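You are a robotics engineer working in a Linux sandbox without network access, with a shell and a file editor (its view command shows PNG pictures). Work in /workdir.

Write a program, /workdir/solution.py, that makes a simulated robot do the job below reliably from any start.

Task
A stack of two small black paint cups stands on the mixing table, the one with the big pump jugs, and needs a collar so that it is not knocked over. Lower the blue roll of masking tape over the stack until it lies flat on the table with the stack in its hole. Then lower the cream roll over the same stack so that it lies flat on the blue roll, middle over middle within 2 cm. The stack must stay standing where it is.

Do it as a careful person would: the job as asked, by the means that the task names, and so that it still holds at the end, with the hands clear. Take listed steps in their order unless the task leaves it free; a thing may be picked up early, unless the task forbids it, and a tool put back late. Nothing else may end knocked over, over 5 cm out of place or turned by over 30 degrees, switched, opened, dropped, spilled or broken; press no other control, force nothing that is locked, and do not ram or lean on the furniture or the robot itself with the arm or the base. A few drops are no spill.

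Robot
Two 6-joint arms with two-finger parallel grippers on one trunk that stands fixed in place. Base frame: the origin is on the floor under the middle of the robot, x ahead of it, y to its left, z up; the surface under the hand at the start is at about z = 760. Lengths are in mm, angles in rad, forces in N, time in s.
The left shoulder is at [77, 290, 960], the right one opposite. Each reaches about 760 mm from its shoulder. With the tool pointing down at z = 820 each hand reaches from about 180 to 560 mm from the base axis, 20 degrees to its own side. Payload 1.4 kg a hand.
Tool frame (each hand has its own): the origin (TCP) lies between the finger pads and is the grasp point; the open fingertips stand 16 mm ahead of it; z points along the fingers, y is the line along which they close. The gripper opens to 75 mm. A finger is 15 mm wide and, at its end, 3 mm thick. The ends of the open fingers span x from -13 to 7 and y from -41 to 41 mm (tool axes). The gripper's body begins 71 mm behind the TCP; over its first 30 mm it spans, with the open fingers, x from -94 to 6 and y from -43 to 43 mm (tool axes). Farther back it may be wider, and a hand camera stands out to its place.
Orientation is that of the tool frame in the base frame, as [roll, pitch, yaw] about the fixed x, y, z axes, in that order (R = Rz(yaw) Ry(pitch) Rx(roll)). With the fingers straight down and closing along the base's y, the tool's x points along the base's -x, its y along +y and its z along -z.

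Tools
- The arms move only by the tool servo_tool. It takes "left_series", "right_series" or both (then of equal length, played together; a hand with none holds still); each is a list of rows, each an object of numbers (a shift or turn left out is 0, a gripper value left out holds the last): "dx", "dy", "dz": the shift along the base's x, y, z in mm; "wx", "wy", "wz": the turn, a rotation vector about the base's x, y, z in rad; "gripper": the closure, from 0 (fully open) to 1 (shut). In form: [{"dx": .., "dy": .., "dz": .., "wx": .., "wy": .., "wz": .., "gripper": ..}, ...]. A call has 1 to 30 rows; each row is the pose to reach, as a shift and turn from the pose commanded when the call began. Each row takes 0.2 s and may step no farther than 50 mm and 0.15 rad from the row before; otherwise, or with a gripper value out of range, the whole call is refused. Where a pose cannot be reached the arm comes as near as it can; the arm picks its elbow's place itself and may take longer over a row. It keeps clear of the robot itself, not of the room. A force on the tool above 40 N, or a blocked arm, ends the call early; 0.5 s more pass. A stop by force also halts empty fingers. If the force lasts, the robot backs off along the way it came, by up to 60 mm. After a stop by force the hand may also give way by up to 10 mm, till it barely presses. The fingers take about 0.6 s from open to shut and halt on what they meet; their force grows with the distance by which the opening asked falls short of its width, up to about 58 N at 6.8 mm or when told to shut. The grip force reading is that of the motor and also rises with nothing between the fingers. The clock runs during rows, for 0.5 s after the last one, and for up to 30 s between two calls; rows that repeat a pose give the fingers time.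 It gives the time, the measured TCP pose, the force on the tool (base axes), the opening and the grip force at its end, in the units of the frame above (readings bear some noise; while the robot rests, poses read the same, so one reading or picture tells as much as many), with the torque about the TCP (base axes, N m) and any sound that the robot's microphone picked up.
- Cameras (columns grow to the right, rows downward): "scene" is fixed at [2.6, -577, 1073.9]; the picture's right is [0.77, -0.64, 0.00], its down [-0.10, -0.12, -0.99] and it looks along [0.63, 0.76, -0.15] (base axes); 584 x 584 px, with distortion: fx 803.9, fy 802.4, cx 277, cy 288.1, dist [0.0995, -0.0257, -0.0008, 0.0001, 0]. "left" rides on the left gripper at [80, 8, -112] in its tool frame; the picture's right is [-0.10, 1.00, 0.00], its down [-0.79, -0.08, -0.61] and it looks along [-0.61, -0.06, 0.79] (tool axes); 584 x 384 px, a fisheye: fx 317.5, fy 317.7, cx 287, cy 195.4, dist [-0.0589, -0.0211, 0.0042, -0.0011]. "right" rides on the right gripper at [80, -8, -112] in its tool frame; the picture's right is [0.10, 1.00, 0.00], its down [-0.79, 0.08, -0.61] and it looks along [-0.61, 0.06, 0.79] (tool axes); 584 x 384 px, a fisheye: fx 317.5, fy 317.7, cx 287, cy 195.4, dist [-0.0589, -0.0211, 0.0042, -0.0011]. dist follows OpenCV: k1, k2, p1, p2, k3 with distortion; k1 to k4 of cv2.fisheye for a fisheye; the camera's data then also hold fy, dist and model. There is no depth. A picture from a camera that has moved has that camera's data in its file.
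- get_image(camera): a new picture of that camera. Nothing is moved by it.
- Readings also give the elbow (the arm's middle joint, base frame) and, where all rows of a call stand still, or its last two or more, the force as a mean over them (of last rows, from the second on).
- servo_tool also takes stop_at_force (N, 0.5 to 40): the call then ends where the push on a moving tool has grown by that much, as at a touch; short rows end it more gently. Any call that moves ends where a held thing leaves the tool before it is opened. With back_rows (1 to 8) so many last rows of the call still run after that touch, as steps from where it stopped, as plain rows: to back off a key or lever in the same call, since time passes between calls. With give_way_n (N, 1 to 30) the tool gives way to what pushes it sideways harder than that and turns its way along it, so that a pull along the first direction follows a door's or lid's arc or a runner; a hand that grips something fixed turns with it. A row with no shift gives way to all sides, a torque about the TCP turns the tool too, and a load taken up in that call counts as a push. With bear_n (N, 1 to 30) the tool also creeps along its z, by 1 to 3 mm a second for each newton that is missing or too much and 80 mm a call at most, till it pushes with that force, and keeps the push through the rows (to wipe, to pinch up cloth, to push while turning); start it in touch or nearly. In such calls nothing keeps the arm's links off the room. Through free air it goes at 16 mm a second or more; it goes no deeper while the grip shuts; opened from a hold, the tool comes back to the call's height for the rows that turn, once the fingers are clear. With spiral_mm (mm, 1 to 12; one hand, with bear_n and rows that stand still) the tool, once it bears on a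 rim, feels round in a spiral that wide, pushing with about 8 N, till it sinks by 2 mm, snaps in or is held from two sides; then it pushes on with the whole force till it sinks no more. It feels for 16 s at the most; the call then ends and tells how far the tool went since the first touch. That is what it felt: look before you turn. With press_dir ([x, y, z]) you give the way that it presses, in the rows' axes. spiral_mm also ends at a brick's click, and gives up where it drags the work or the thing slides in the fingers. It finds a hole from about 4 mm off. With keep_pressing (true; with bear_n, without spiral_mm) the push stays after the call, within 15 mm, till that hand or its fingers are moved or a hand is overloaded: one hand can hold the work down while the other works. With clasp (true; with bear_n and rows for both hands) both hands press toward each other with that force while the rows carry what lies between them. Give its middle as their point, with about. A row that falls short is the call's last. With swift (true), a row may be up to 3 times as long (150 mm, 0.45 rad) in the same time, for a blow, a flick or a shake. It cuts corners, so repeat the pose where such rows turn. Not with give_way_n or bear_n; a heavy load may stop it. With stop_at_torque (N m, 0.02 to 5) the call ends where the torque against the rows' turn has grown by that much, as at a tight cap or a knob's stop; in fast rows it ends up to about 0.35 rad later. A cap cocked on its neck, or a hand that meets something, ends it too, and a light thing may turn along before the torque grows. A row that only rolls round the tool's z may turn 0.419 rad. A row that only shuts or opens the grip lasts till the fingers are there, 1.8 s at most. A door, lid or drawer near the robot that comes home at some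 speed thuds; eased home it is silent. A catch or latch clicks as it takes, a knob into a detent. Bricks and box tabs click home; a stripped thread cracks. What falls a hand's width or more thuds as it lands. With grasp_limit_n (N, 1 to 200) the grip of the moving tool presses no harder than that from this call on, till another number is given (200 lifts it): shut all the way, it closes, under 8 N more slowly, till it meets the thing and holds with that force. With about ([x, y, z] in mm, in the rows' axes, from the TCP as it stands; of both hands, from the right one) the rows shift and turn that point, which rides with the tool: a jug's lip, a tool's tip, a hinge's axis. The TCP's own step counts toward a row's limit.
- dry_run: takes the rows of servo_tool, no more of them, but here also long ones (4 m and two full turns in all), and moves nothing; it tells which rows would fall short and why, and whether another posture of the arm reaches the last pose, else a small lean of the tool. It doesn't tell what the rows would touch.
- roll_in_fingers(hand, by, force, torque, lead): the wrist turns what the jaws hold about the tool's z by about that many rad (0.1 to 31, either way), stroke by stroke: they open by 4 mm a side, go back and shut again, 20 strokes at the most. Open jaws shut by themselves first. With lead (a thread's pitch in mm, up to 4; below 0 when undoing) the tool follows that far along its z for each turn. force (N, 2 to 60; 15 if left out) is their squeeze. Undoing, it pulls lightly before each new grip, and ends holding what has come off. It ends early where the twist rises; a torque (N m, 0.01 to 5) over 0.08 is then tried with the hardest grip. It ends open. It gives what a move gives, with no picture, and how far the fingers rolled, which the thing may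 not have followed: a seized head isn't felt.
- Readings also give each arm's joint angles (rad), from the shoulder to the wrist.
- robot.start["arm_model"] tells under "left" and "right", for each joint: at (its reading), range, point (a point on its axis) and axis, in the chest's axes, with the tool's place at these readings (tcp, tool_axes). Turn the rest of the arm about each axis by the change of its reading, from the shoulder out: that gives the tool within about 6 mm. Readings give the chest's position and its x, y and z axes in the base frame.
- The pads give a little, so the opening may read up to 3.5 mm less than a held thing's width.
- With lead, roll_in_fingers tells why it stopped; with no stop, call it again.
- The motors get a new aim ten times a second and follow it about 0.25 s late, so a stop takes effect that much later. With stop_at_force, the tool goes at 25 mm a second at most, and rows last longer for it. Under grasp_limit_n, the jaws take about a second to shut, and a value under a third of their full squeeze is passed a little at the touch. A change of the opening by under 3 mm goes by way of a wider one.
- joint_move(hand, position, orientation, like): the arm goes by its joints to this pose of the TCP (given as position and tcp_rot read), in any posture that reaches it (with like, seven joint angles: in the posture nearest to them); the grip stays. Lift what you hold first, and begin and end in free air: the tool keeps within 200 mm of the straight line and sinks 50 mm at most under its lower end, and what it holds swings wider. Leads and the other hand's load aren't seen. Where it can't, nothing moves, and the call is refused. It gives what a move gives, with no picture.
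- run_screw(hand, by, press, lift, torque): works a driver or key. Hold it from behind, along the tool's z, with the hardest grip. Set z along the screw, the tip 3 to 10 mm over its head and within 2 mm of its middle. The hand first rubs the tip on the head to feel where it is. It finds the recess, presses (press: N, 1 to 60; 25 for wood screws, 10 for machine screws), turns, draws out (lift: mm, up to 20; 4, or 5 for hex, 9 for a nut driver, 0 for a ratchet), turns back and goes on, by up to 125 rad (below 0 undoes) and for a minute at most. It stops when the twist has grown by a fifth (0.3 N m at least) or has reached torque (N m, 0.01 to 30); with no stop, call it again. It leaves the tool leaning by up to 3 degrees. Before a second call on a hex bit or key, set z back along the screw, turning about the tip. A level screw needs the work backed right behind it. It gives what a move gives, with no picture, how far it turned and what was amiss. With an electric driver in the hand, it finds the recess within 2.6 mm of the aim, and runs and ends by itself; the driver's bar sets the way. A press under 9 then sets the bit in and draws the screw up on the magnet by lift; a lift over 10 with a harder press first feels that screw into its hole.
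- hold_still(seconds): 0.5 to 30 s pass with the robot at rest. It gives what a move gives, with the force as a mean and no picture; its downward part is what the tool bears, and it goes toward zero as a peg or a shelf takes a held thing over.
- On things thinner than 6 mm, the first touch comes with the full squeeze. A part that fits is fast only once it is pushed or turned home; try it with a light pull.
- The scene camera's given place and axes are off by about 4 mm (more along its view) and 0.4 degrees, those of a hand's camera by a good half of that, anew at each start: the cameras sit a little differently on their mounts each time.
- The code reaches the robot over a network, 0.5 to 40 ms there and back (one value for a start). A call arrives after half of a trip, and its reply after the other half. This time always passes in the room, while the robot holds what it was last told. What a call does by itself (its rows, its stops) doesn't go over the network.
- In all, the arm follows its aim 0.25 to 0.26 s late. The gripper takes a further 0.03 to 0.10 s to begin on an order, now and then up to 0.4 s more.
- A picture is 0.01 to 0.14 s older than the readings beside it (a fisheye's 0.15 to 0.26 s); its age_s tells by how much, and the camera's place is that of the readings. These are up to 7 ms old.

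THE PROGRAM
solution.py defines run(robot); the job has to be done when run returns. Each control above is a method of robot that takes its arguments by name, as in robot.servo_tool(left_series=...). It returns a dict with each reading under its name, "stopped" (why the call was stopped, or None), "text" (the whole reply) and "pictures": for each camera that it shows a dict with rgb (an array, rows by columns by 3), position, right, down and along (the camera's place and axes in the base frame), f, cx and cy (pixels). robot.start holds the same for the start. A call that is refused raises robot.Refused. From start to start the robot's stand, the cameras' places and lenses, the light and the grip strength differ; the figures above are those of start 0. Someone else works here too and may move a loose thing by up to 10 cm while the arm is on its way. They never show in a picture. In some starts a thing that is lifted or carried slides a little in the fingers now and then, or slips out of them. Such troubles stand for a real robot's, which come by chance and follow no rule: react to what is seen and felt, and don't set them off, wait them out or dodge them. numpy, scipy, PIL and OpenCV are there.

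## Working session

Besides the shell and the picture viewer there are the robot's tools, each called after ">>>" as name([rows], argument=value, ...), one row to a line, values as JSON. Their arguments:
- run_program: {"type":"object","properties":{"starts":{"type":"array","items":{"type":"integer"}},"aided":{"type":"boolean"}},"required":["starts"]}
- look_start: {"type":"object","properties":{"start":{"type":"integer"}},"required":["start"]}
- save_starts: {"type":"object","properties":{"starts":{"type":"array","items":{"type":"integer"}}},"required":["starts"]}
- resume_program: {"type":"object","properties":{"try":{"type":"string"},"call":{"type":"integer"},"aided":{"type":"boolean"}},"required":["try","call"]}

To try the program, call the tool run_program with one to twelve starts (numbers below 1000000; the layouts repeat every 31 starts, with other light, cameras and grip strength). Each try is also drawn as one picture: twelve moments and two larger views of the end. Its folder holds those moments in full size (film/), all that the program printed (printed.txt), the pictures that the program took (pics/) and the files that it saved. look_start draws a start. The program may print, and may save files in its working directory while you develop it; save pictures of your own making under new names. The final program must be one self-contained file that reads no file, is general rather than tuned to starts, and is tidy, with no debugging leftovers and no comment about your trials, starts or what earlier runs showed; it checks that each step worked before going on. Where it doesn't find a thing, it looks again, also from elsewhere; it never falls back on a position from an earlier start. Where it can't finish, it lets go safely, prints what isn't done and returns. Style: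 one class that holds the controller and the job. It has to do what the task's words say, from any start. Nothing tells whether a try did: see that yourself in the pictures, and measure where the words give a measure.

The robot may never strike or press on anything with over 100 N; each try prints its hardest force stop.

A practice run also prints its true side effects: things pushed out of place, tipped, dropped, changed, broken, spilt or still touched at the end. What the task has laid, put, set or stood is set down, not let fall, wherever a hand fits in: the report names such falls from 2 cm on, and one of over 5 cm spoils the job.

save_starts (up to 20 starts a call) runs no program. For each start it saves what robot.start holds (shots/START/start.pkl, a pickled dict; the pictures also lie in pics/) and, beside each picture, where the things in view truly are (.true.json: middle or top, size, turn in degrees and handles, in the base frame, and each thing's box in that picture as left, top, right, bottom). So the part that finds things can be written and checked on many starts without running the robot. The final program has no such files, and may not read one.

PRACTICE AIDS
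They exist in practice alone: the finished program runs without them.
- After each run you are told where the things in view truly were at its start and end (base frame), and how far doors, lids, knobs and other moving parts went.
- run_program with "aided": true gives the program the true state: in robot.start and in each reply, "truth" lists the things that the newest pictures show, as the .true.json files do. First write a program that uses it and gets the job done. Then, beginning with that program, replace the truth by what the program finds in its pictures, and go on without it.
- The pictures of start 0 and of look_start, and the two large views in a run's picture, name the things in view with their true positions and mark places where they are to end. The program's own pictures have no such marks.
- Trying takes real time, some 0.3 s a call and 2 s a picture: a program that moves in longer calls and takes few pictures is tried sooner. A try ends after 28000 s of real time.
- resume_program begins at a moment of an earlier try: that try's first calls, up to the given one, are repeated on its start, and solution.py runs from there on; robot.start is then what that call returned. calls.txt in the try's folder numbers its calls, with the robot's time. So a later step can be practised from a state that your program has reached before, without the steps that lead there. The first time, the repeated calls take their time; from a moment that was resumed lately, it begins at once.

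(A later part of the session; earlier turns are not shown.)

View /workdir/dev/show.png

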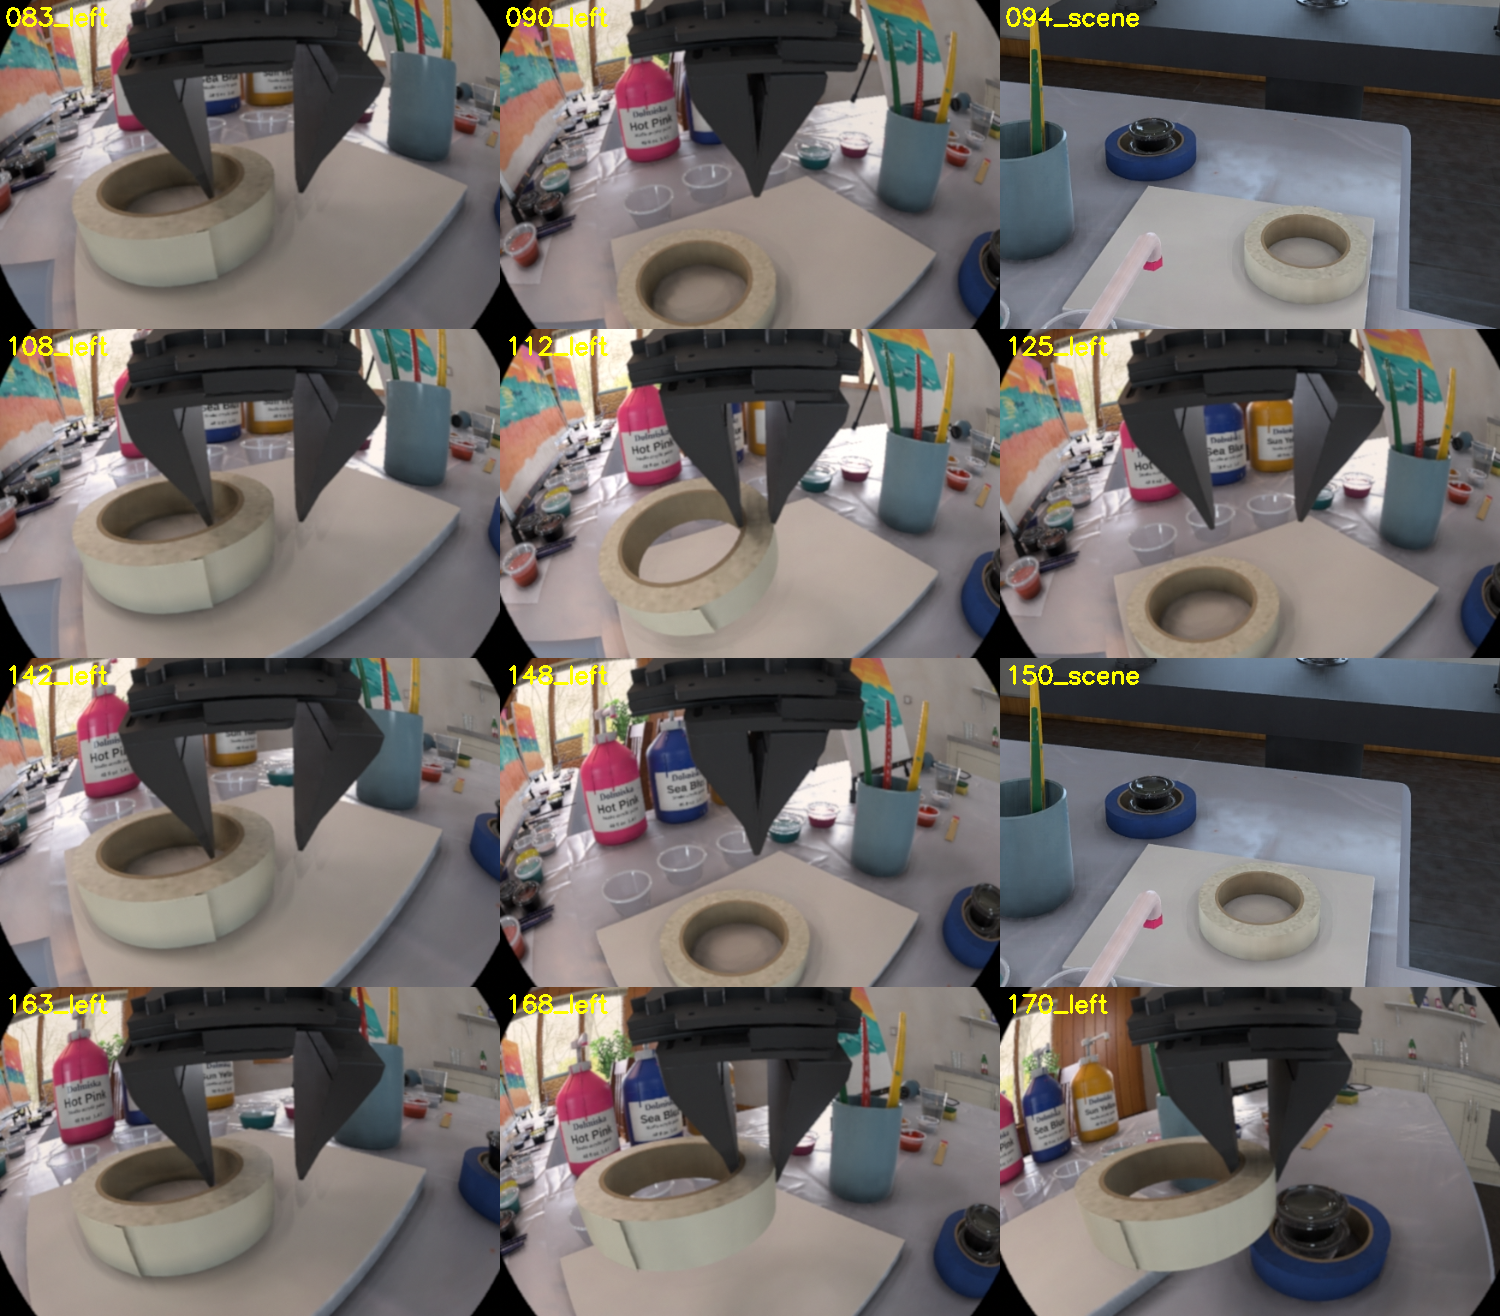

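>>> run_program(starts=[1201,2314,3427,4530,5643,6756,7869,8972,10085,21198,32211,43324])

```text
start 1201: the program ran to its end; ended at 143 s after 104 calls; force stops 0; side effects: none; picture: runs/022_start1201/film.png
truly, at the start (base frame, mm): masking tape middle [540.0, -10.0, 788.0], turned -90.0 degrees; mixing table top [615.0, -531.0, 760.0], turned -90.0 degrees; masking tape middle [570.0, 110.0, 788.0], turned -90.0 degrees; cup lid middle [390.0, -100.0, 809.0], turned -90.0 degrees; small cup of olive paint middle [390.0, -100.0, 796.0], turned -90.0 degrees; cup lid middle [390.0, -100.0, 784.0], turned -90.0 degrees; small cup of olive paint middle [390.0, -100.0, 771.0], turned -90.0 degrees; wide brush middle [533.0, -164.0, 873.0], turned -2.0 degrees; round brush middle [583.0, -137.0, 872.0], turned -122.0 degrees; flat brush middle [581.0, -194.0, 872.0], turned 119.0 degrees; brush pot middle [565.0, -165.0, 815.0], turned -90.0 degrees; stir stick middle [485.0, -390.0, 761.0], turned -88.0 degrees; small canvas middle [570.0, 50.0, 768.0], turned 0.0 degrees; mixing cup of coral paint middle [550.0, -360.0, 775.0], turned 67.0 degrees; mixing cup of blue paint middle [610.0, -280.0, 775.0], turned -12.0 degrees; cup lid middle [705.0, -215.0, 791.0], turned -111.0 degrees
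truly, at the end (base frame, mm): masking tape middle [384.0, -104.0, 772.0], turned -99.0 degrees; mixing table top [615.0, -531.0, 760.0], turned -90.0 degrees; masking tape middle [397.0, -99.0, 797.0], turned -120.0 degrees; stir stick middle [485.0, -390.0, 761.0], turned -88.0 degrees; cup lid middle [400.0, -94.0, 809.0], turned -90.0 degrees; wide brush middle [533.0, -164.0, 873.0], turned -2.0 degrees; small cup of olive paint middle [400.0, -94.0, 796.0], turned -90.0 degrees; mixing cup of coral paint middle [550.0, -360.0, 775.0], turned 67.0 degrees; flat brush middle [581.0, -194.0, 872.0], turned 119.0 degrees; round brush middle [583.0, -137.0, 872.0], turned -122.0 degrees; brush pot middle [565.0, -165.0, 815.0], turned -90.0 degrees; mixing cup of white paint middle [545.0, -520.0, 775.0], turned 179.0 degrees; mixing cup of blue paint middle [610.0, -280.0, 775.0], turned -12.0 degrees; mixing cup of yellow paint middle [605.0, -440.0, 775.0], turned -26.0 degrees; water cup middle [550.0, -625.0, 803.0], turned -90.0 degrees
Done: both rolls lie flat round the stack.

start 2314: the program ran to its end; ended at 150 s after 104 calls; force stops 0; side effects: none; picture: runs/022_start2314/film.png
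truly, at the start (base frame, mm): masking tape middle [540.0, -10.0, 788.0], turned -90.0 degrees; mixing table top [615.0, -531.0, 760.0], turned -90.0 degrees; masking tape middle [570.0, 110.0, 788.0], turned -90.0 degrees; cup lid middle [390.0, -100.0, 809.0], turned -90.0 degrees; small cup of olive paint middle [390.0, -100.0, 796.0], turned -90.0 degrees; cup lid middle [390.0, -100.0, 784.0], turned -90.0 degrees; small cup of olive paint middle [390.0, -100.0, 771.0], turned -90.0 degrees; wide brush middle [533.0, -164.0, 873.0], turned -2.0 degrees; round brush middle [583.0, -137.0, 872.0], turned -122.0 degrees; flat brush middle [581.0, -194.0, 872.0], turned 119.0 degrees; brush pot middle [565.0, -165.0, 815.0], turned -90.0 degrees; small canvas middle [570.0, 50.0, 768.0], turned 0.0 degrees; stir stick middle [485.0, -390.0, 761.0], turned -88.0 degrees; mixing cup of blue paint middle [610.0, -280.0, 775.0], turned -12.0 degrees; mixing cup of coral paint middle [550.0, -360.0, 775.0], turned 67.0 degrees; portion cup middle [710.0, 120.0, 775.0], turned 139.0 degrees
truly, at the end (base frame, mm): masking tape middle [385.0, -103.0, 772.0], turned -100.0 degrees; mixing table top [615.0, -531.0, 760.0], turned -90.0 degrees; masking tape middle [388.0, -103.0, 797.0], turned -118.0 degrees; stir stick middle [485.0, -390.0, 761.0], turned -88.0 degrees; cup lid middle [390.0, -100.0, 809.0], turned -90.0 degrees; wide brush middle [533.0, -164.0, 873.0], turned -2.0 degrees; small cup of olive paint middle [390.0, -100.0, 796.0], turned -90.0 degrees; mixing cup of coral paint middle [550.0, -360.0, 775.0], turned 67.0 degrees; flat brush middle [581.0, -194.0, 872.0], turned 119.0 degrees; round brush middle [583.0, -137.0, 872.0], turned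 -122.0 degrees; brush pot middle [565.0, -165.0, 815.0], turned -90.0 degrees; mixing cup of white paint middle [545.0, -520.0, 775.0], turned 179.0 degrees; mixing cup of blue paint middle [610.0, -280.0, 775.0], turned -12.0 degrees; mixing cup of yellow paint middle [605.0, -440.0, 775.0], turned -26.0 degrees; water cup middle [550.0, -625.0, 803.0], turned -90.0 degrees
Done: both rolls lie flat round the stack.

start 3427: the program ran to its end; ended at 186 s after 123 calls; force stops 0; side effects: none; picture: runs/022_start3427/film.png
truly, at the start (base frame, mm): masking tape middle [540.0, -10.0, 788.0], turned -90.0 degrees; mixing table top [615.0, -531.0, 760.0], turned -90.0 degrees; masking tape middle [570.0, 110.0, 788.0], turned -90.0 degrees; cup lid middle [390.0, -100.0, 809.0], turned -90.0 degrees; small cup of olive paint middle [390.0, -100.0, 796.0], turned -90.0 degrees; cup lid middle [390.0, -100.0, 784.0], turned -90.0 degrees; small cup of olive paint middle [390.0, -100.0, 771.0], turned -90.0 degrees; wide brush middle [533.0, -164.0, 873.0], turned -2.0 degrees; flat brush middle [581.0, -194.0, 872.0], turned 119.0 degrees; round brush middle [583.0, -137.0, 872.0], turned -122.0 degrees; brush pot middle [565.0, -165.0, 815.0], turned -90.0 degrees; small canvas middle [570.0, 50.0, 768.0], turned 0.0 degrees; stir stick middle [485.0, -390.0, 761.0], turned -88.0 degrees; mixing cup of coral paint middle [550.0, -360.0, 775.0], turned 67.0 degrees; mixing cup of blue paint middle [610.0, -280.0, 775.0], turned -12.0 degrees
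truly, at the end (base frame, mm): masking tape middle [384.0, -103.0, 772.0], turned -97.0 degrees; mixing table top [615.0, -531.0, 760.0], turned -90.0 degrees; masking tape middle [391.0, -98.0, 797.0], turned -122.0 degrees; stir stick middle [485.0, -390.0, 761.0], turned -88.0 degrees; cup lid middle [395.0, -97.0, 809.0], turned -91.0 degrees; wide brush middle [533.0, -164.0, 873.0], turned -2.0 degrees; small cup of olive paint middle [395.0, -97.0, 796.0], turned -91.0 degrees; flat brush middle [581.0, -194.0, 872.0], turned 119.0 degrees; mixing cup of coral paint middle [550.0, -360.0, 775.0], turned 67.0 degrees; round brush middle [583.0, -137.0, 872.0], turned -122.0 degrees; brush pot middle [565.0, -165.0, 815.0], turned -90.0 degrees; mixing cup of white paint middle [545.0, -520.0, 775.0], turned 179.0 degrees; mixing cup of blue paint middle [610.0, -280.0, 775.0], turned -12.0 degrees; mixing cup of yellow paint middle [605.0, -440.0, 775.0], turned -26.0 degrees; water cup middle [550.0, -625.0, 803.0], turned -90.0 degrees; cup lid middle [674.0, 478.0, 822.0], turned 4.0 degrees
Done: both rolls lie flat round the stack.

start 4530: the program ran to its end; ended at 181 s after 121 calls; force stops 0; side effects: none; picture: runs/022_start4530/film.png
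truly, at the start (base frame, mm): masking tape middle [540.0, -60.0, 788.0], turned -90.0 degrees; mixing table top [615.0, -581.0, 760.0], turned -90.0 degrees; masking tape middle [570.0, 60.0, 788.0], turned -90.0 degrees; cup lid middle [390.0, -150.0, 809.0], turned -90.0 degrees; small cup of olive paint middle [390.0, -150.0, 796.0], turned -90.0 degrees; cup lid middle [390.0, -150.0, 784.0], turned -90.0 degrees; small cup of olive paint middle [390.0, -150.0, 771.0], turned -90.0 degrees; wide brush middle [533.0, -214.0, 873.0], turned -2.0 degrees; round brush middle [583.0, -187.0, 872.0], turned -122.0 degrees; flat brush middle [581.0, -244.0, 872.0], turned 119.0 degrees; brush pot middle [565.0, -215.0, 815.0], turned -90.0 degrees; small canvas middle [570.0, 0.0, 768.0], turned 0.0 degrees; stir stick middle [485.0, -440.0, 761.0], turned -88.0 degrees; mixing cup of coral paint middle [550.0, -410.0, 775.0], turned 67.0 degrees; mixing cup of blue paint middle [610.0, -330.0, 775.0], turned -12.0 degrees
truly, at the end (base frame, mm): masking tape middle [383.0, -153.0, 772.0], turned -107.0 degrees; mixing table top [615.0, -581.0, 760.0], turned -90.0 degrees; masking tape middle [390.0, -150.0, 797.0], turned -76.0 degrees; cup lid middle [394.0, -148.0, 809.0], turned -89.0 degrees; small cup of olive paint middle [394.0, -148.0, 796.0], turned -89.0 degrees; wide brush middle [533.0, -214.0, 873.0], turned -2.0 degrees; stir stick middle [485.0, -440.0, 761.0], turned -88.0 degrees; flat brush middle [581.0, -244.0, 872.0], turned 119.0 degrees; round brush middle [583.0, -187.0, 872.0], turned -122.0 degrees; mixing cup of coral paint middle [550.0, -410.0, 775.0], turned 67.0 degrees; brush pot middle [565.0, -215.0, 815.0], turned -90.0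 degrees; mixing cup of blue paint middle [610.0, -330.0, 775.0], turned -12.0 degrees; mixing cup of white paint middle [545.0, -570.0, 775.0], turned 179.0 degrees; mixing cup of yellow paint middle [605.0, -490.0, 775.0], turned -26.0 degrees; cup lid middle [674.0, 428.0, 822.0], turned 4.0 degrees; cup of black paint middle [674.0, 428.0, 806.0], turned 4.0 degrees
Done: both rolls lie flat round the stack.

start 5643: the program ran to its end; ended at 153 s after 103 calls; force stops 0; side effects: none; picture: runs/022_start5643/film.png
truly, at the start (base frame, mm): masking tape middle [540.0, -60.0, 788.0], turned -90.0 degrees; mixing table top [615.0, -581.0, 760.0], turned -90.0 degrees; masking tape middle [570.0, 60.0, 788.0], turned -90.0 degrees; cup lid middle [390.0, -150.0, 809.0], turned -90.0 degrees; small cup of olive paint middle [390.0, -150.0, 796.0], turned -90.0 degrees; cup lid middle [390.0, -150.0, 784.0], turned -90.0 degrees; small cup of olive paint middle [390.0, -150.0, 771.0], turned -90.0 degrees; wide brush middle [533.0, -214.0, 873.0], turned -2.0 degrees; round brush middle [583.0, -187.0, 872.0], turned -122.0 degrees; flat brush middle [581.0, -244.0, 872.0], turned 119.0 degrees; brush pot middle [565.0, -215.0, 815.0], turned -90.0 degrees; small canvas middle [570.0, 0.0, 768.0], turned 0.0 degrees; stir stick middle [485.0, -440.0, 761.0], turned -88.0 degrees; mixing cup of blue paint middle [610.0, -330.0, 775.0], turned -12.0 degrees; mixing cup of coral paint middle [550.0, -410.0, 775.0], turned 67.0 degrees
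truly, at the end (base frame, mm): masking tape middle [386.0, -144.0, 772.0], turned -96.0 degrees; mixing table top [615.0, -581.0, 760.0], turned -90.0 degrees; masking tape middle [390.0, -152.0, 797.0], turned -122.0 degrees; cup lid middle [399.0, -151.0, 809.0], turned -91.0 degrees; small cup of olive paint middle [399.0, -151.0, 796.0], turned -91.0 degrees; wide brush middle [533.0, -214.0, 873.0], turned -2.0 degrees; small cup of olive paint middle [390.0, -150.0, 771.0], turned -90.0 degrees; stir stick middle [485.0, -440.0, 761.0], turned -88.0 degrees; flat brush middle [581.0, -244.0, 872.0], turned 119.0 degrees; round brush middle [583.0, -187.0, 872.0], turned -122.0 degrees; mixing cup of coral paint middle [550.0, -410.0, 775.0], turned 67.0 degrees; brush pot middle [565.0, -215.0, 815.0], turned -90.0 degrees; mixing cup of blue paint middle [610.0, -330.0, 775.0], turned -12.0 degrees; mixing cup of white paint middle [545.0, -570.0, 775.0], turned 179.0 degrees; mixing cup of yellow paint middle [605.0, -490.0, 775.0], turned -26.0 degrees; cup lid middle [674.0, 428.0, 822.0], turned 4.0 degrees
Done: both rolls lie flat round the stack.

start 6756: the program ran to its end; ended at 145 s after 102 calls; force stops 0; side effects: none; picture: runs/022_start6756/film.png
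truly, at the start (base frame, mm): masking tape middle [540.0, -10.0, 788.0], turned -90.0 degrees; mixing table top [615.0, -531.0, 760.0], turned -90.0 degrees; masking tape middle [570.0, 110.0, 788.0], turned -90.0 degrees; cup lid middle [390.0, -100.0, 809.0], turned -90.0 degrees; small cup of olive paint middle [390.0, -100.0, 796.0], turned -90.0 degrees; cup lid middle [390.0, -100.0, 784.0], turned -90.0 degrees; small cup of olive paint middle [390.0, -100.0, 771.0], turned -90.0 degrees; wide brush middle [533.0, -164.0, 873.0], turned -2.0 degrees; small canvas middle [570.0, 50.0, 768.0], turned 0.0 degrees; round brush middle [583.0, -137.0, 872.0], turned -122.0 degrees; flat brush middle [581.0, -194.0, 872.0], turned 119.0 degrees; brush pot middle [565.0, -165.0, 815.0], turned -90.0 degrees; portion cup middle [710.0, 120.0, 775.0], turned 139.0 degrees; stir stick middle [485.0, -390.0, 761.0], turned -88.0 degrees
truly, at the end (base frame, mm): masking tape middle [384.0, -103.0, 772.0], turned -98.0 degrees; mixing table top [615.0, -531.0, 760.0], turned -90.0 degrees; masking tape middle [390.0, -101.0, 797.0], turned -118.0 degrees; stir stick middle [485.0, -390.0, 761.0], turned -88.0 degrees; cup lid middle [394.0, -98.0, 809.0], turned -90.0 degrees; wide brush middle [533.0, -164.0, 873.0], turned -2.0 degrees; small cup of olive paint middle [394.0, -98.0, 796.0], turned -90.0 degrees; mixing cup of coral paint middle [550.0, -360.0, 775.0], turned 67.0 degrees; flat brush middle [581.0, -194.0, 872.0], turned 119.0 degrees; round brush middle [583.0, -137.0, 872.0], turned -122.0 degrees; brush pot middle [565.0, -165.0, 815.0], turned -90.0 degrees; mixing cup of white paint middle [545.0, -520.0, 775.0], turned 179.0 degrees; mixing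 cup of blue paint middle [610.0, -280.0, 775.0], turned -12.0 degrees; mixing cup of yellow paint middle [605.0, -440.0, 775.0], turned -26.0 degrees; water cup middle [550.0, -625.0, 803.0], turned -90.0 degrees
Done: both rolls lie flat round the stack.

start 7869: the program ran to its end; ended at 155 s after 102 calls; force stops 0; side effects: none; picture: runs/022_start7869/film.png
truly, at the start (base frame, mm): masking tape middle [540.0, -10.0, 788.0], turned -90.0 degrees; mixing table top [615.0, -531.0, 760.0], turned -90.0 degrees; masking tape middle [570.0, 110.0, 788.0], turned -90.0 degrees; cup lid middle [390.0, -100.0, 809.0], turned -90.0 degrees; small cup of olive paint middle [390.0, -100.0, 796.0], turned -90.0 degrees; small cup of olive paint middle [390.0, -100.0, 771.0], turned -90.0 degrees; wide brush middle [533.0, -164.0, 873.0], turned -2.0 degrees; round brush middle [583.0, -137.0, 872.0], turned -122.0 degrees; flat brush middle [581.0, -194.0, 872.0], turned 119.0 degrees; brush pot middle [565.0, -165.0, 815.0], turned -90.0 degrees; small canvas middle [570.0, 50.0, 768.0], turned 0.0 degrees; stir stick middle [485.0, -390.0, 761.0], turned -88.0 degrees; mixing cup of blue paint middle [610.0, -280.0, 775.0], turned -12.0 degrees; mixing cup of coral paint middle [550.0, -360.0, 775.0], turned 67.0 degrees; spare cup of teal paint middle [715.0, -130.0, 775.0], turned -167.0 degrees; portion cup middle [710.0, -40.0, 775.0], turned 4.0 degrees
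truly, at the end (base frame, mm): masking tape middle [384.0, -105.0, 772.0], turned -104.0 degrees; mixing table top [615.0, -531.0, 760.0], turned -90.0 degrees; masking tape middle [388.0, -102.0, 797.0], turned -125.0 degrees; stir stick middle [485.0, -390.0, 761.0], turned -88.0 degrees; cup lid middle [390.0, -100.0, 809.0], turned -90.0 degrees; wide brush middle [533.0, -164.0, 873.0], turned -2.0 degrees; small cup of olive paint middle [390.0, -100.0, 796.0], turned -90.0 degrees; mixing cup of coral paint middle [550.0, -360.0, 775.0], turned 67.0 degrees; flat brush middle [581.0, -194.0, 872.0], turned 119.0 degrees; round brush middle [583.0, -137.0, 872.0], turned -122.0 degrees; brush pot middle [565.0, -165.0, 815.0], turned -90.0 degrees; mixing cup of white paint middle [545.0, -520.0, 775.0], turned 179.0 degrees; mixing cup of blue paint middle [610.0, -280.0, 775.0], turned -12.0 degrees; mixing cup of yellow paint middle [605.0, -440.0, 775.0], turned -26.0 degrees; water cup middle [550.0, -625.0, 803.0], turned -90.0 degrees; cup lid middle [674.0, 478.0, 822.0], turned 4.0 degrees
Done: both rolls lie flat round the stack.

start 8972: the program ran to its end; ended at 148 s after 108 calls; force stops 0; side effects: none; picture: runs/022_start8972/film.png
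truly, at the start (base frame, mm): masking tape middle [540.0, -60.0, 788.0], turned -90.0 degrees; mixing table top [615.0, -581.0, 760.0], turned -90.0 degrees; masking tape middle [570.0, 60.0, 788.0], turned -90.0 degrees; cup lid middle [390.0, -150.0, 809.0], turned -90.0 degrees; small cup of olive paint middle [390.0, -150.0, 796.0], turned -90.0 degrees; cup lid middle [390.0, -150.0, 784.0], turned -90.0 degrees; small cup of olive paint middle [390.0, -150.0, 771.0], turned -90.0 degrees; wide brush middle [533.0, -214.0, 873.0], turned -2.0 degrees; round brush middle [583.0, -187.0, 872.0], turned -122.0 degrees; flat brush middle [581.0, -244.0, 872.0], turned 119.0 degrees; brush pot middle [565.0, -215.0, 815.0], turned -90.0 degrees; small canvas middle [570.0, 0.0, 768.0], turned 0.0 degrees; stir stick middle [485.0, -440.0, 761.0], turned -88.0 degrees; mixing cup of blue paint middle [610.0, -330.0, 775.0], turned -12.0 degrees; mixing cup of coral paint middle [550.0, -410.0, 775.0], turned 67.0 degrees; cup lid middle [715.0, -180.0, 791.0], turned -167.0 degrees
truly, at the end (base frame, mm): masking tape middle [384.0, -153.0, 772.0], turned -100.0 degrees; mixing table top [615.0, -581.0, 760.0], turned -90.0 degrees; masking tape middle [390.0, -152.0, 797.0], turned -111.0 degrees; cup lid middle [394.0, -148.0, 809.0], turned -90.0 degrees; small cup of olive paint middle [394.0, -148.0, 796.0], turned -90.0 degrees; wide brush middle [533.0, -214.0, 873.0], turned -2.0 degrees; stir stick middle [485.0, -440.0, 761.0], turned -88.0 degrees; flat brush middle [581.0, -244.0, 872.0], turned 119.0 degrees; round brush middle [583.0, -187.0, 872.0], turned -122.0 degrees; mixing cup of coral paint middle [550.0, -410.0, 775.0], turned 67.0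 degrees; brush pot middle [565.0, -215.0, 815.0], turned -90.0 degrees; mixing cup of blue paint middle [610.0, -330.0, 775.0], turned -12.0 degrees; mixing cup of white paint middle [545.0, -570.0, 775.0], turned 179.0 degrees; mixing cup of yellow paint middle [605.0, -490.0, 775.0], turned -26.0 degrees; cup lid middle [674.0, 428.0, 822.0], turned 4.0 degrees; cup of black paint middle [674.0, 428.0, 806.0], turned 4.0 degrees
Done: both rolls lie flat round the stack.

start 10085: the program ran to its end; ended at 210 s after 126 calls; force stops 0; side effects: none; picture: runs/022_start10085/film.png
truly, at the start (base frame, mm): masking tape middle [540.0, -60.0, 788.0], turned -90.0 degrees; mixing table top [615.0, -581.0, 760.0], turned -90.0 degrees; masking tape middle [570.0, 60.0, 788.0], turned -90.0 degrees; cup lid middle [390.0, -150.0, 809.0], turned -90.0 degrees; small cup of olive paint middle [390.0, -150.0, 796.0], turned -90.0 degrees; cup lid middle [390.0, -150.0, 784.0], turned -90.0 degrees; small cup of olive paint middle [390.0, -150.0, 771.0], turned -90.0 degrees; wide brush middle [533.0, -214.0, 873.0], turned -2.0 degrees; round brush middle [583.0, -187.0, 872.0], turned -122.0 degrees; flat brush middle [581.0, -244.0, 872.0], turned 119.0 degrees; small canvas middle [570.0, 0.0, 768.0], turned 0.0 degrees; brush pot middle [565.0, -215.0, 815.0], turned -90.0 degrees; stir stick middle [485.0, -440.0, 761.0], turned -88.0 degrees; mixing cup of coral paint middle [550.0, -410.0, 775.0], turned 67.0 degrees; mixing cup of blue paint middle [610.0, -330.0, 775.0], turned -12.0 degrees; portion cup middle [710.0, 70.0, 775.0], turned 139.0 degrees
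truly, at the end (base frame, mm): masking tape middle [383.0, -153.0, 772.0], turned -97.0 degrees; mixing table top [615.0, -581.0, 760.0], turned -90.0 degrees; masking tape middle [392.0, -152.0, 797.0], turned -121.0 degrees; cup lid middle [394.0, -149.0, 809.0], turned -90.0 degrees; small cup of olive paint middle [394.0, -149.0, 796.0], turned -90.0 degrees; wide brush middle [533.0, -214.0, 873.0], turned -2.0 degrees; stir stick middle [485.0, -440.0, 761.0], turned -88.0 degrees; flat brush middle [581.0, -244.0, 872.0], turned 119.0 degrees; round brush middle [583.0, -187.0, 872.0], turned -122.0 degrees; mixing cup of coral paint middle [550.0, -410.0, 775.0], turned 67.0 degrees; brush pot middle [565.0, -215.0, 815.0], turned -90.0 degrees; mixing cup of blue paint middle [610.0, -330.0, 775.0], turned -12.0 degrees; mixing cup of white paint middle [545.0, -570.0, 775.0], turned 179.0 degrees; mixing cup of yellow paint middle [605.0, -490.0, 775.0], turned -26.0 degrees; cup lid middle [674.0, 428.0, 822.0], turned 4.0 degrees; cup of black paint middle [674.0, 428.0, 806.0], turned 4.0 degrees
Not done: the final check (can't find the stack of cups).

start 21198: the program ran to its end; ended at 228 s after 148 calls; force stops 0; side effects: none; picture: runs/022_start21198/film.png
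truly, at the start (base frame, mm): masking tape middle [540.0, -10.0, 788.0], turned -90.0 degrees; mixing table top [615.0, -531.0, 760.0], turned -90.0 degrees; masking tape middle [570.0, 110.0, 788.0], turned -90.0 degrees; cup lid middle [390.0, -100.0, 809.0], turned -90.0 degrees; small cup of olive paint middle [390.0, -100.0, 796.0], turned -90.0 degrees; cup lid middle [390.0, -100.0, 784.0], turned -90.0 degrees; small cup of olive paint middle [390.0, -100.0, 771.0], turned -90.0 degrees; wide brush middle [533.0, -164.0, 873.0], turned -2.0 degrees; round brush middle [583.0, -137.0, 872.0], turned -122.0 degrees; flat brush middle [581.0, -194.0, 872.0], turned 119.0 degrees; brush pot middle [565.0, -165.0, 815.0], turned -90.0 degrees; small canvas middle [570.0, 50.0, 768.0], turned 0.0 degrees; stir stick middle [485.0, -390.0, 761.0], turned -88.0 degrees; mixing cup of blue paint middle [610.0, -280.0, 775.0], turned -12.0 degrees; mixing cup of coral paint middle [550.0, -360.0, 775.0], turned 67.0 degrees; cup lid middle [715.0, -130.0, 791.0], turned -167.0 degrees
truly, at the end (base frame, mm): masking tape middle [384.0, -104.0, 772.0], turned -94.0 degrees; mixing table top [615.0, -531.0, 760.0], turned -90.0 degrees; masking tape middle [390.0, -100.0, 797.0], turned -123.0 degrees; stir stick middle [485.0, -390.0, 761.0], turned -88.0 degrees; cup lid middle [394.0, -98.0, 809.0], turned -90.0 degrees; wide brush middle [533.0, -164.0, 873.0], turned -2.0 degrees; small cup of olive paint middle [394.0, -98.0, 796.0], turned -90.0 degrees; mixing cup of coral paint middle [550.0, -360.0, 775.0], turned 67.0 degrees; flat brush middle [581.0, -194.0, 872.0], turned 119.0 degrees; round brush middle [583.0, -137.0, 872.0], turned -122.0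 degrees; brush pot middle [565.0, -165.0, 815.0], turned -90.0 degrees; mixing cup of white paint middle [545.0, -520.0, 775.0], turned 179.0 degrees; mixing cup of blue paint middle [610.0, -280.0, 775.0], turned -12.0 degrees; mixing cup of yellow paint middle [605.0, -440.0, 775.0], turned -26.0 degrees; water cup middle [550.0, -625.0, 803.0], turned -90.0 degrees; cup lid middle [674.0, 478.0, 822.0], turned 4.0 degrees
Done: both rolls lie flat round the stack.

start 32211: the program ran to its end; ended at 167 s after 122 calls; force stops 0; side effects: none; picture: runs/022_start32211/film.png
truly, at the start (base frame, mm): masking tape middle [540.0, -10.0, 788.0], turned -90.0 degrees; mixing table top [615.0, -531.0, 760.0], turned -90.0 degrees; masking tape middle [570.0, 110.0, 788.0], turned -90.0 degrees; cup lid middle [390.0, -100.0, 809.0], turned -90.0 degrees; small cup of olive paint middle [390.0, -100.0, 796.0], turned -90.0 degrees; cup lid middle [390.0, -100.0, 784.0], turned -90.0 degrees; small cup of olive paint middle [390.0, -100.0, 771.0], turned -90.0 degrees; wide brush middle [533.0, -164.0, 873.0], turned -2.0 degrees; round brush middle [583.0, -137.0, 872.0], turned -122.0 degrees; flat brush middle [581.0, -194.0, 872.0], turned 119.0 degrees; small canvas middle [570.0, 50.0, 768.0], turned 0.0 degrees; brush pot middle [565.0, -165.0, 815.0], turned -90.0 degrees; stir stick middle [485.0, -390.0, 761.0], turned -88.0 degrees; mixing cup of coral paint middle [550.0, -360.0, 775.0], turned 67.0 degrees; mixing cup of blue paint middle [610.0, -280.0, 775.0], turned -12.0 degrees; portion cup middle [710.0, 120.0, 775.0], turned 139.0 degrees
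truly, at the end (base frame, mm): masking tape middle [384.0, -103.0, 772.0], turned -101.0 degrees; mixing table top [615.0, -531.0, 760.0], turned -90.0 degrees; masking tape middle [393.0, -99.0, 797.0], turned -125.0 degrees; stir stick middle [485.0, -390.0, 761.0], turned -88.0 degrees; cup lid middle [395.0, -98.0, 809.0], turned -90.0 degrees; wide brush middle [533.0, -164.0, 873.0], turned -2.0 degrees; small cup of olive paint middle [395.0, -98.0, 796.0], turned -90.0 degrees; flat brush middle [581.0, -194.0, 872.0], turned 119.0 degrees; mixing cup of coral paint middle [550.0, -360.0, 775.0], turned 67.0 degrees; round brush middle [583.0, -137.0, 872.0], turned -122.0 degrees; brush pot middle [565.0, -165.0, 815.0], turned -90.0 degrees; mixing cup of white paint middle [545.0, -520.0, 775.0], turned 179.0 degrees; mixing cup of blue paint middle [610.0, -280.0, 775.0], turned -12.0 degrees; mixing cup of yellow paint middle [605.0, -440.0, 775.0], turned -26.0 degrees; water cup middle [550.0, -625.0, 803.0], turned -90.0 degrees; cup lid middle [674.0, 478.0, 822.0], turned 4.0 degrees
Done: both rolls lie flat round the stack.

start 43324: the program ran to its end; ended at 150 s after 104 calls; force stops 0; side effects: none; picture: runs/022_start43324/film.png
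truly, at the start (base frame, mm): masking tape middle [540.0, -10.0, 788.0], turned -90.0 degrees; mixing table top [615.0, -531.0, 760.0], turned -90.0 degrees; masking tape middle [570.0, 110.0, 788.0], turned -90.0 degrees; cup lid middle [390.0, -100.0, 809.0], turned -90.0 degrees; small cup of olive paint middle [390.0, -100.0, 796.0], turned -90.0 degrees; cup lid middle [390.0, -100.0, 784.0], turned -90.0 degrees; small cup of olive paint middle [390.0, -100.0, 771.0], turned -90.0 degrees; wide brush middle [533.0, -164.0, 873.0], turned -2.0 degrees; small canvas middle [570.0, 50.0, 768.0], turned 0.0 degrees; round brush middle [583.0, -137.0, 872.0], turned -122.0 degrees; flat brush middle [581.0, -194.0, 872.0], turned 119.0 degrees; brush pot middle [565.0, -165.0, 815.0], turned -90.0 degrees; stir stick middle [485.0, -390.0, 761.0], turned -88.0 degrees; portion cup middle [710.0, 120.0, 775.0], turned 139.0 degrees
truly, at the end (base frame, mm): masking tape middle [383.0, -103.0, 772.0], turned -101.0 degrees; mixing table top [615.0, -531.0, 760.0], turned -90.0 degrees; masking tape middle [391.0, -100.0, 797.0], turned -120.0 degrees; stir stick middle [485.0, -390.0, 761.0], turned -88.0 degrees; cup lid middle [394.0, -98.0, 809.0], turned -90.0 degrees; wide brush middle [533.0, -164.0, 873.0], turned -2.0 degrees; small cup of olive paint middle [394.0, -98.0, 796.0], turned -90.0 degrees; mixing cup of coral paint middle [550.0, -360.0, 775.0], turned 67.0 degrees; flat brush middle [581.0, -194.0, 872.0], turned 119.0 degrees; round brush middle [583.0, -137.0, 872.0], turned -122.0 degrees; brush pot middle [565.0, -165.0, 815.0], turned -90.0 degrees; mixing cup of white paint middle [545.0, -520.0, 775.0], turned 179.0 degrees;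 mixing cup of blue paint middle [610.0, -280.0, 775.0], turned -12.0 degrees; mixing cup of yellow paint middle [605.0, -440.0, 775.0], turned -26.0 degrees; water cup middle [550.0, -625.0, 803.0], turned -90.0 degrees; cup lid middle [674.0, 478.0, 822.0], turned 4.0 degrees
Done: both rolls lie flat round the stack.
```

View /workdir/runs/022_start1201/film.png

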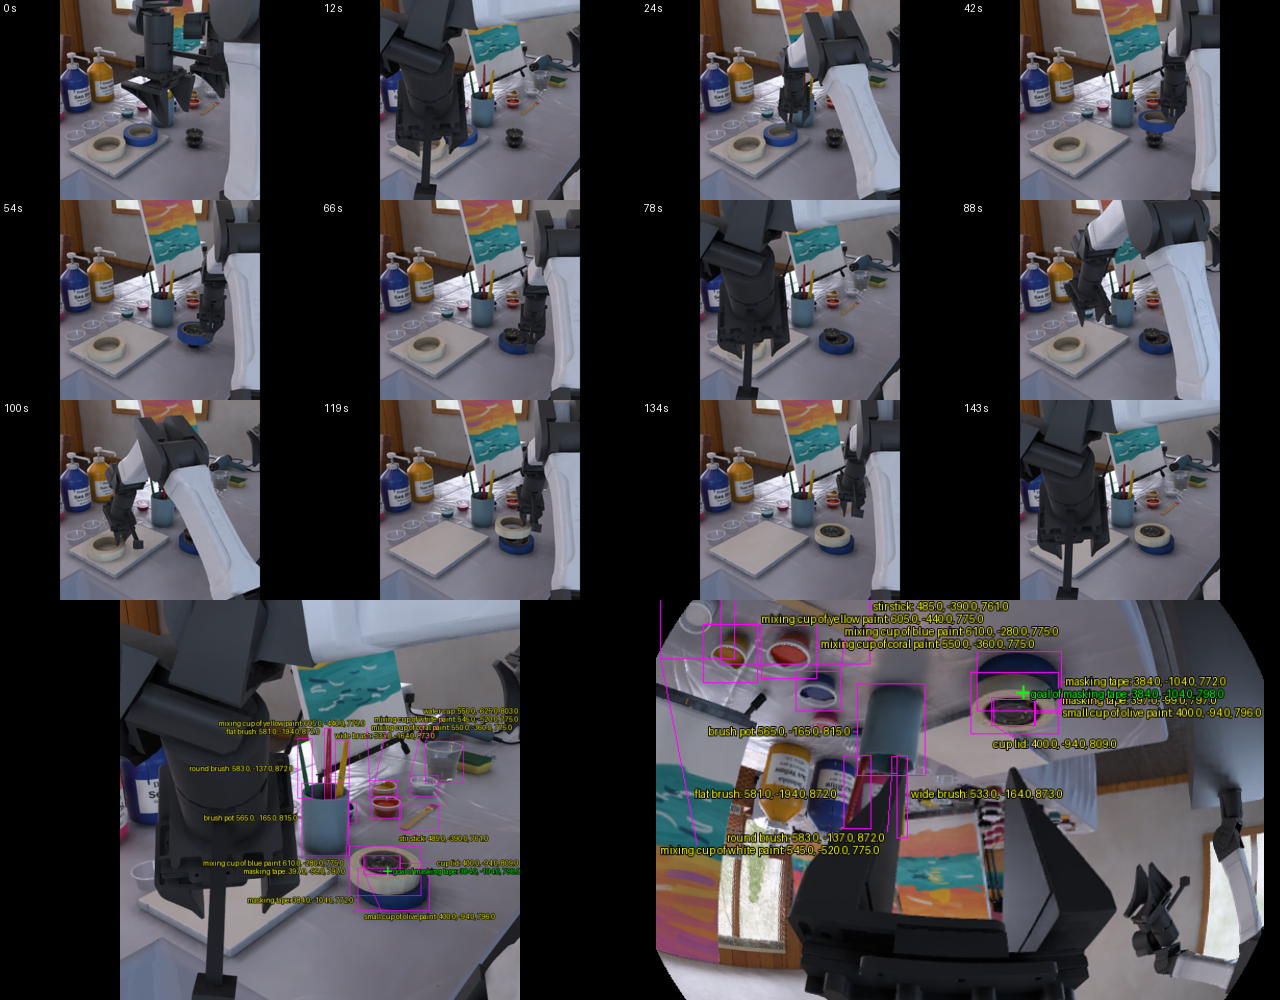

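```bash
cd /workdir && df -h . | tail -1 && ls runs | tr '\n' ' ' && ls runs/*/log.pkl | wc -l && ls dev && cat dev/t19.py && ls runs/022_start10085/pics | grep png | tail -22 | tr '\n' ' '; ls runs/022_start1201/pics | grep png | tail -22 | tr '\n' ' '
```

```text
/dev/vda        252G  5.1G   77G   7% /
002_start1 004_start2 005_start2 005_start4 006_start2 007_start0 007_start1 007_start2 007_start3 007_start4 007_start5 008_start0 009_start0 010_start0 011_start0 012_start0 013_start0 014_start0 015_start0 016_start6 016_start7 016_start8 017_start10 017_start11 017_start12 017_start13 017_start14 017_start15 017_start16 017_start17 017_start18 017_start9 018_start19 018_start20 018_start21 018_start22 018_start23 018_start24 018_start25 018_start26 018_start27 018_start28 018_start29 018_start30 019_start31 019_start32 019_start33 019_start34 019_start35 019_start37 020_start32 020_start33 020_start35 020_start38 020_start40 020_start41 021_start100 021_start101 021_start102 021_start103 021_start104 021_start105 021_start106 021_start107 021_start108 021_start109 022_start10085 022_start1201 022_start21198 022_start2314 022_start32211 022_start3427 022_start43324 022_start4530 022_start5643 022_start6756 022_start7869 022_start8972 47
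build.sh
c1.png
cand_blue_cream_stack_pot.pkl
ch.py
crop1.py
data.pkl
data.py
dims.py
err.pkl
ev.py
exp_move.py
fr.py
job.py
kin.py
m_right.png
m_scene.png
mont.py
ov.py
part1.py
part1_v2.py
part1_v3.py
part1_v4.py
part2.py
part2_v1.py
part2_v2.py
part2_v3.py
part2_v4.py
replay.py
rp.out
rp.sh
rp_base0.pkl
rp_base1.pkl
rp_v10.pkl
rp_v11.pkl
rp_v20.pkl
rp_v21.pkl
show.png
show.py
summ.py
t1.py
t10.py
t11.py
t12.py
t13.py
t14.py
t15.py
t16.py
t17.py
t18.py
t19.py
t2.py
t20.py
t21.py
t22.py
t23.py
t3.py
t4.py
t5.py
t6.py
t7.py
t8.py
t9.py
tail.py
tr.py
truthlog.py
vis0.py
"""top cup nudge against the grip"""
import sys; sys.path.insert(0,'dev')
import pickle,re
from job import *
def tops(e): 
    return [np.array(x['centre'][:2]) for x in e['reply'].get('truth') or [] if x['name']=='cup lid' and abs(x['centre'][2]-809)<4 and x['centre'][0]<520]
for run in sys.argv[1:]:
    L=pickle.load(open(run+'/log.pkl','rb')); G=[e for e in L if e['kind']=='get_image' and 'holder' in e]
    t0=[t for e in G for t in tops(e)][0]
    for i,(a,b) in enumerate(zip(G,G[1:])):
        for roll,h in a['holder'].items():
            if roll in b['holder'] or a['places'][roll][2,3]>800 or apart(a['places'][roll],a['places']['stack'])>25: continue
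            T=a['tools'][h]; lean=np.arccos(-T[2,2])/DEG
            last=[t for e in G[:i+1] for t in tops(e)][-1]; nxt=[t for e in G[i+1:] for t in tops(e)][0]
            tr=lambda e:min((np.array(x['centre']) for x in e['reply']['truth'] if x['name']=='masking tape'),key=lambda c:norm(c-a['places'][roll][:3,3]-[0,0,12]))
            f=T[:2,1]*np.sign((T[:2,3]-a['places'][roll][:2,3])@T[:2,1]); f/=norm(f); ah=unit(T[:2,2])
            P=inv(a['poses'][roll])[:3,3]
            if roll=='blue' or '-c' in sys.argv or norm(nxt-last)>1: print(f"{run[5:]:12} {roll:5} {h:5} lean {lean:.0f} tcp over roll {P[2]:.1f} off(ahead,fing) {(tr(b)[:2]-t0)@ah:.1f} {(tr(b)[:2]-t0)@f:.1f}  nudged before {norm(last-t0):.0f} at release {(nxt-last)@ah:.1f} {(nxt-last)@f:.1f}")
091_left.png 092_right.png 093_scene.png 095_left.png 097_left.png 099_left.png 102_left.png 104_left.png 106_left.png 108_left.png 116_left.png 120_scene.png 121_left.png 122_right.png 124_left.png 128_right.png 131_left.png 135_right.png 138_left.png 142_right.png 146_left.png 149_right.png 070_left.png 072_left.png 074_left.png 077_left.png 079_left.png 081_left.png 086_left.png 089_left.png 091_left.png 092_right.png 093_scene.png 095_left.png 097_left.png 099_left.png 102_left.png 104_left.png 106_left.png 108_left.png 117_left.png 120_scene.png 121_left.png 122_right.png 
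```

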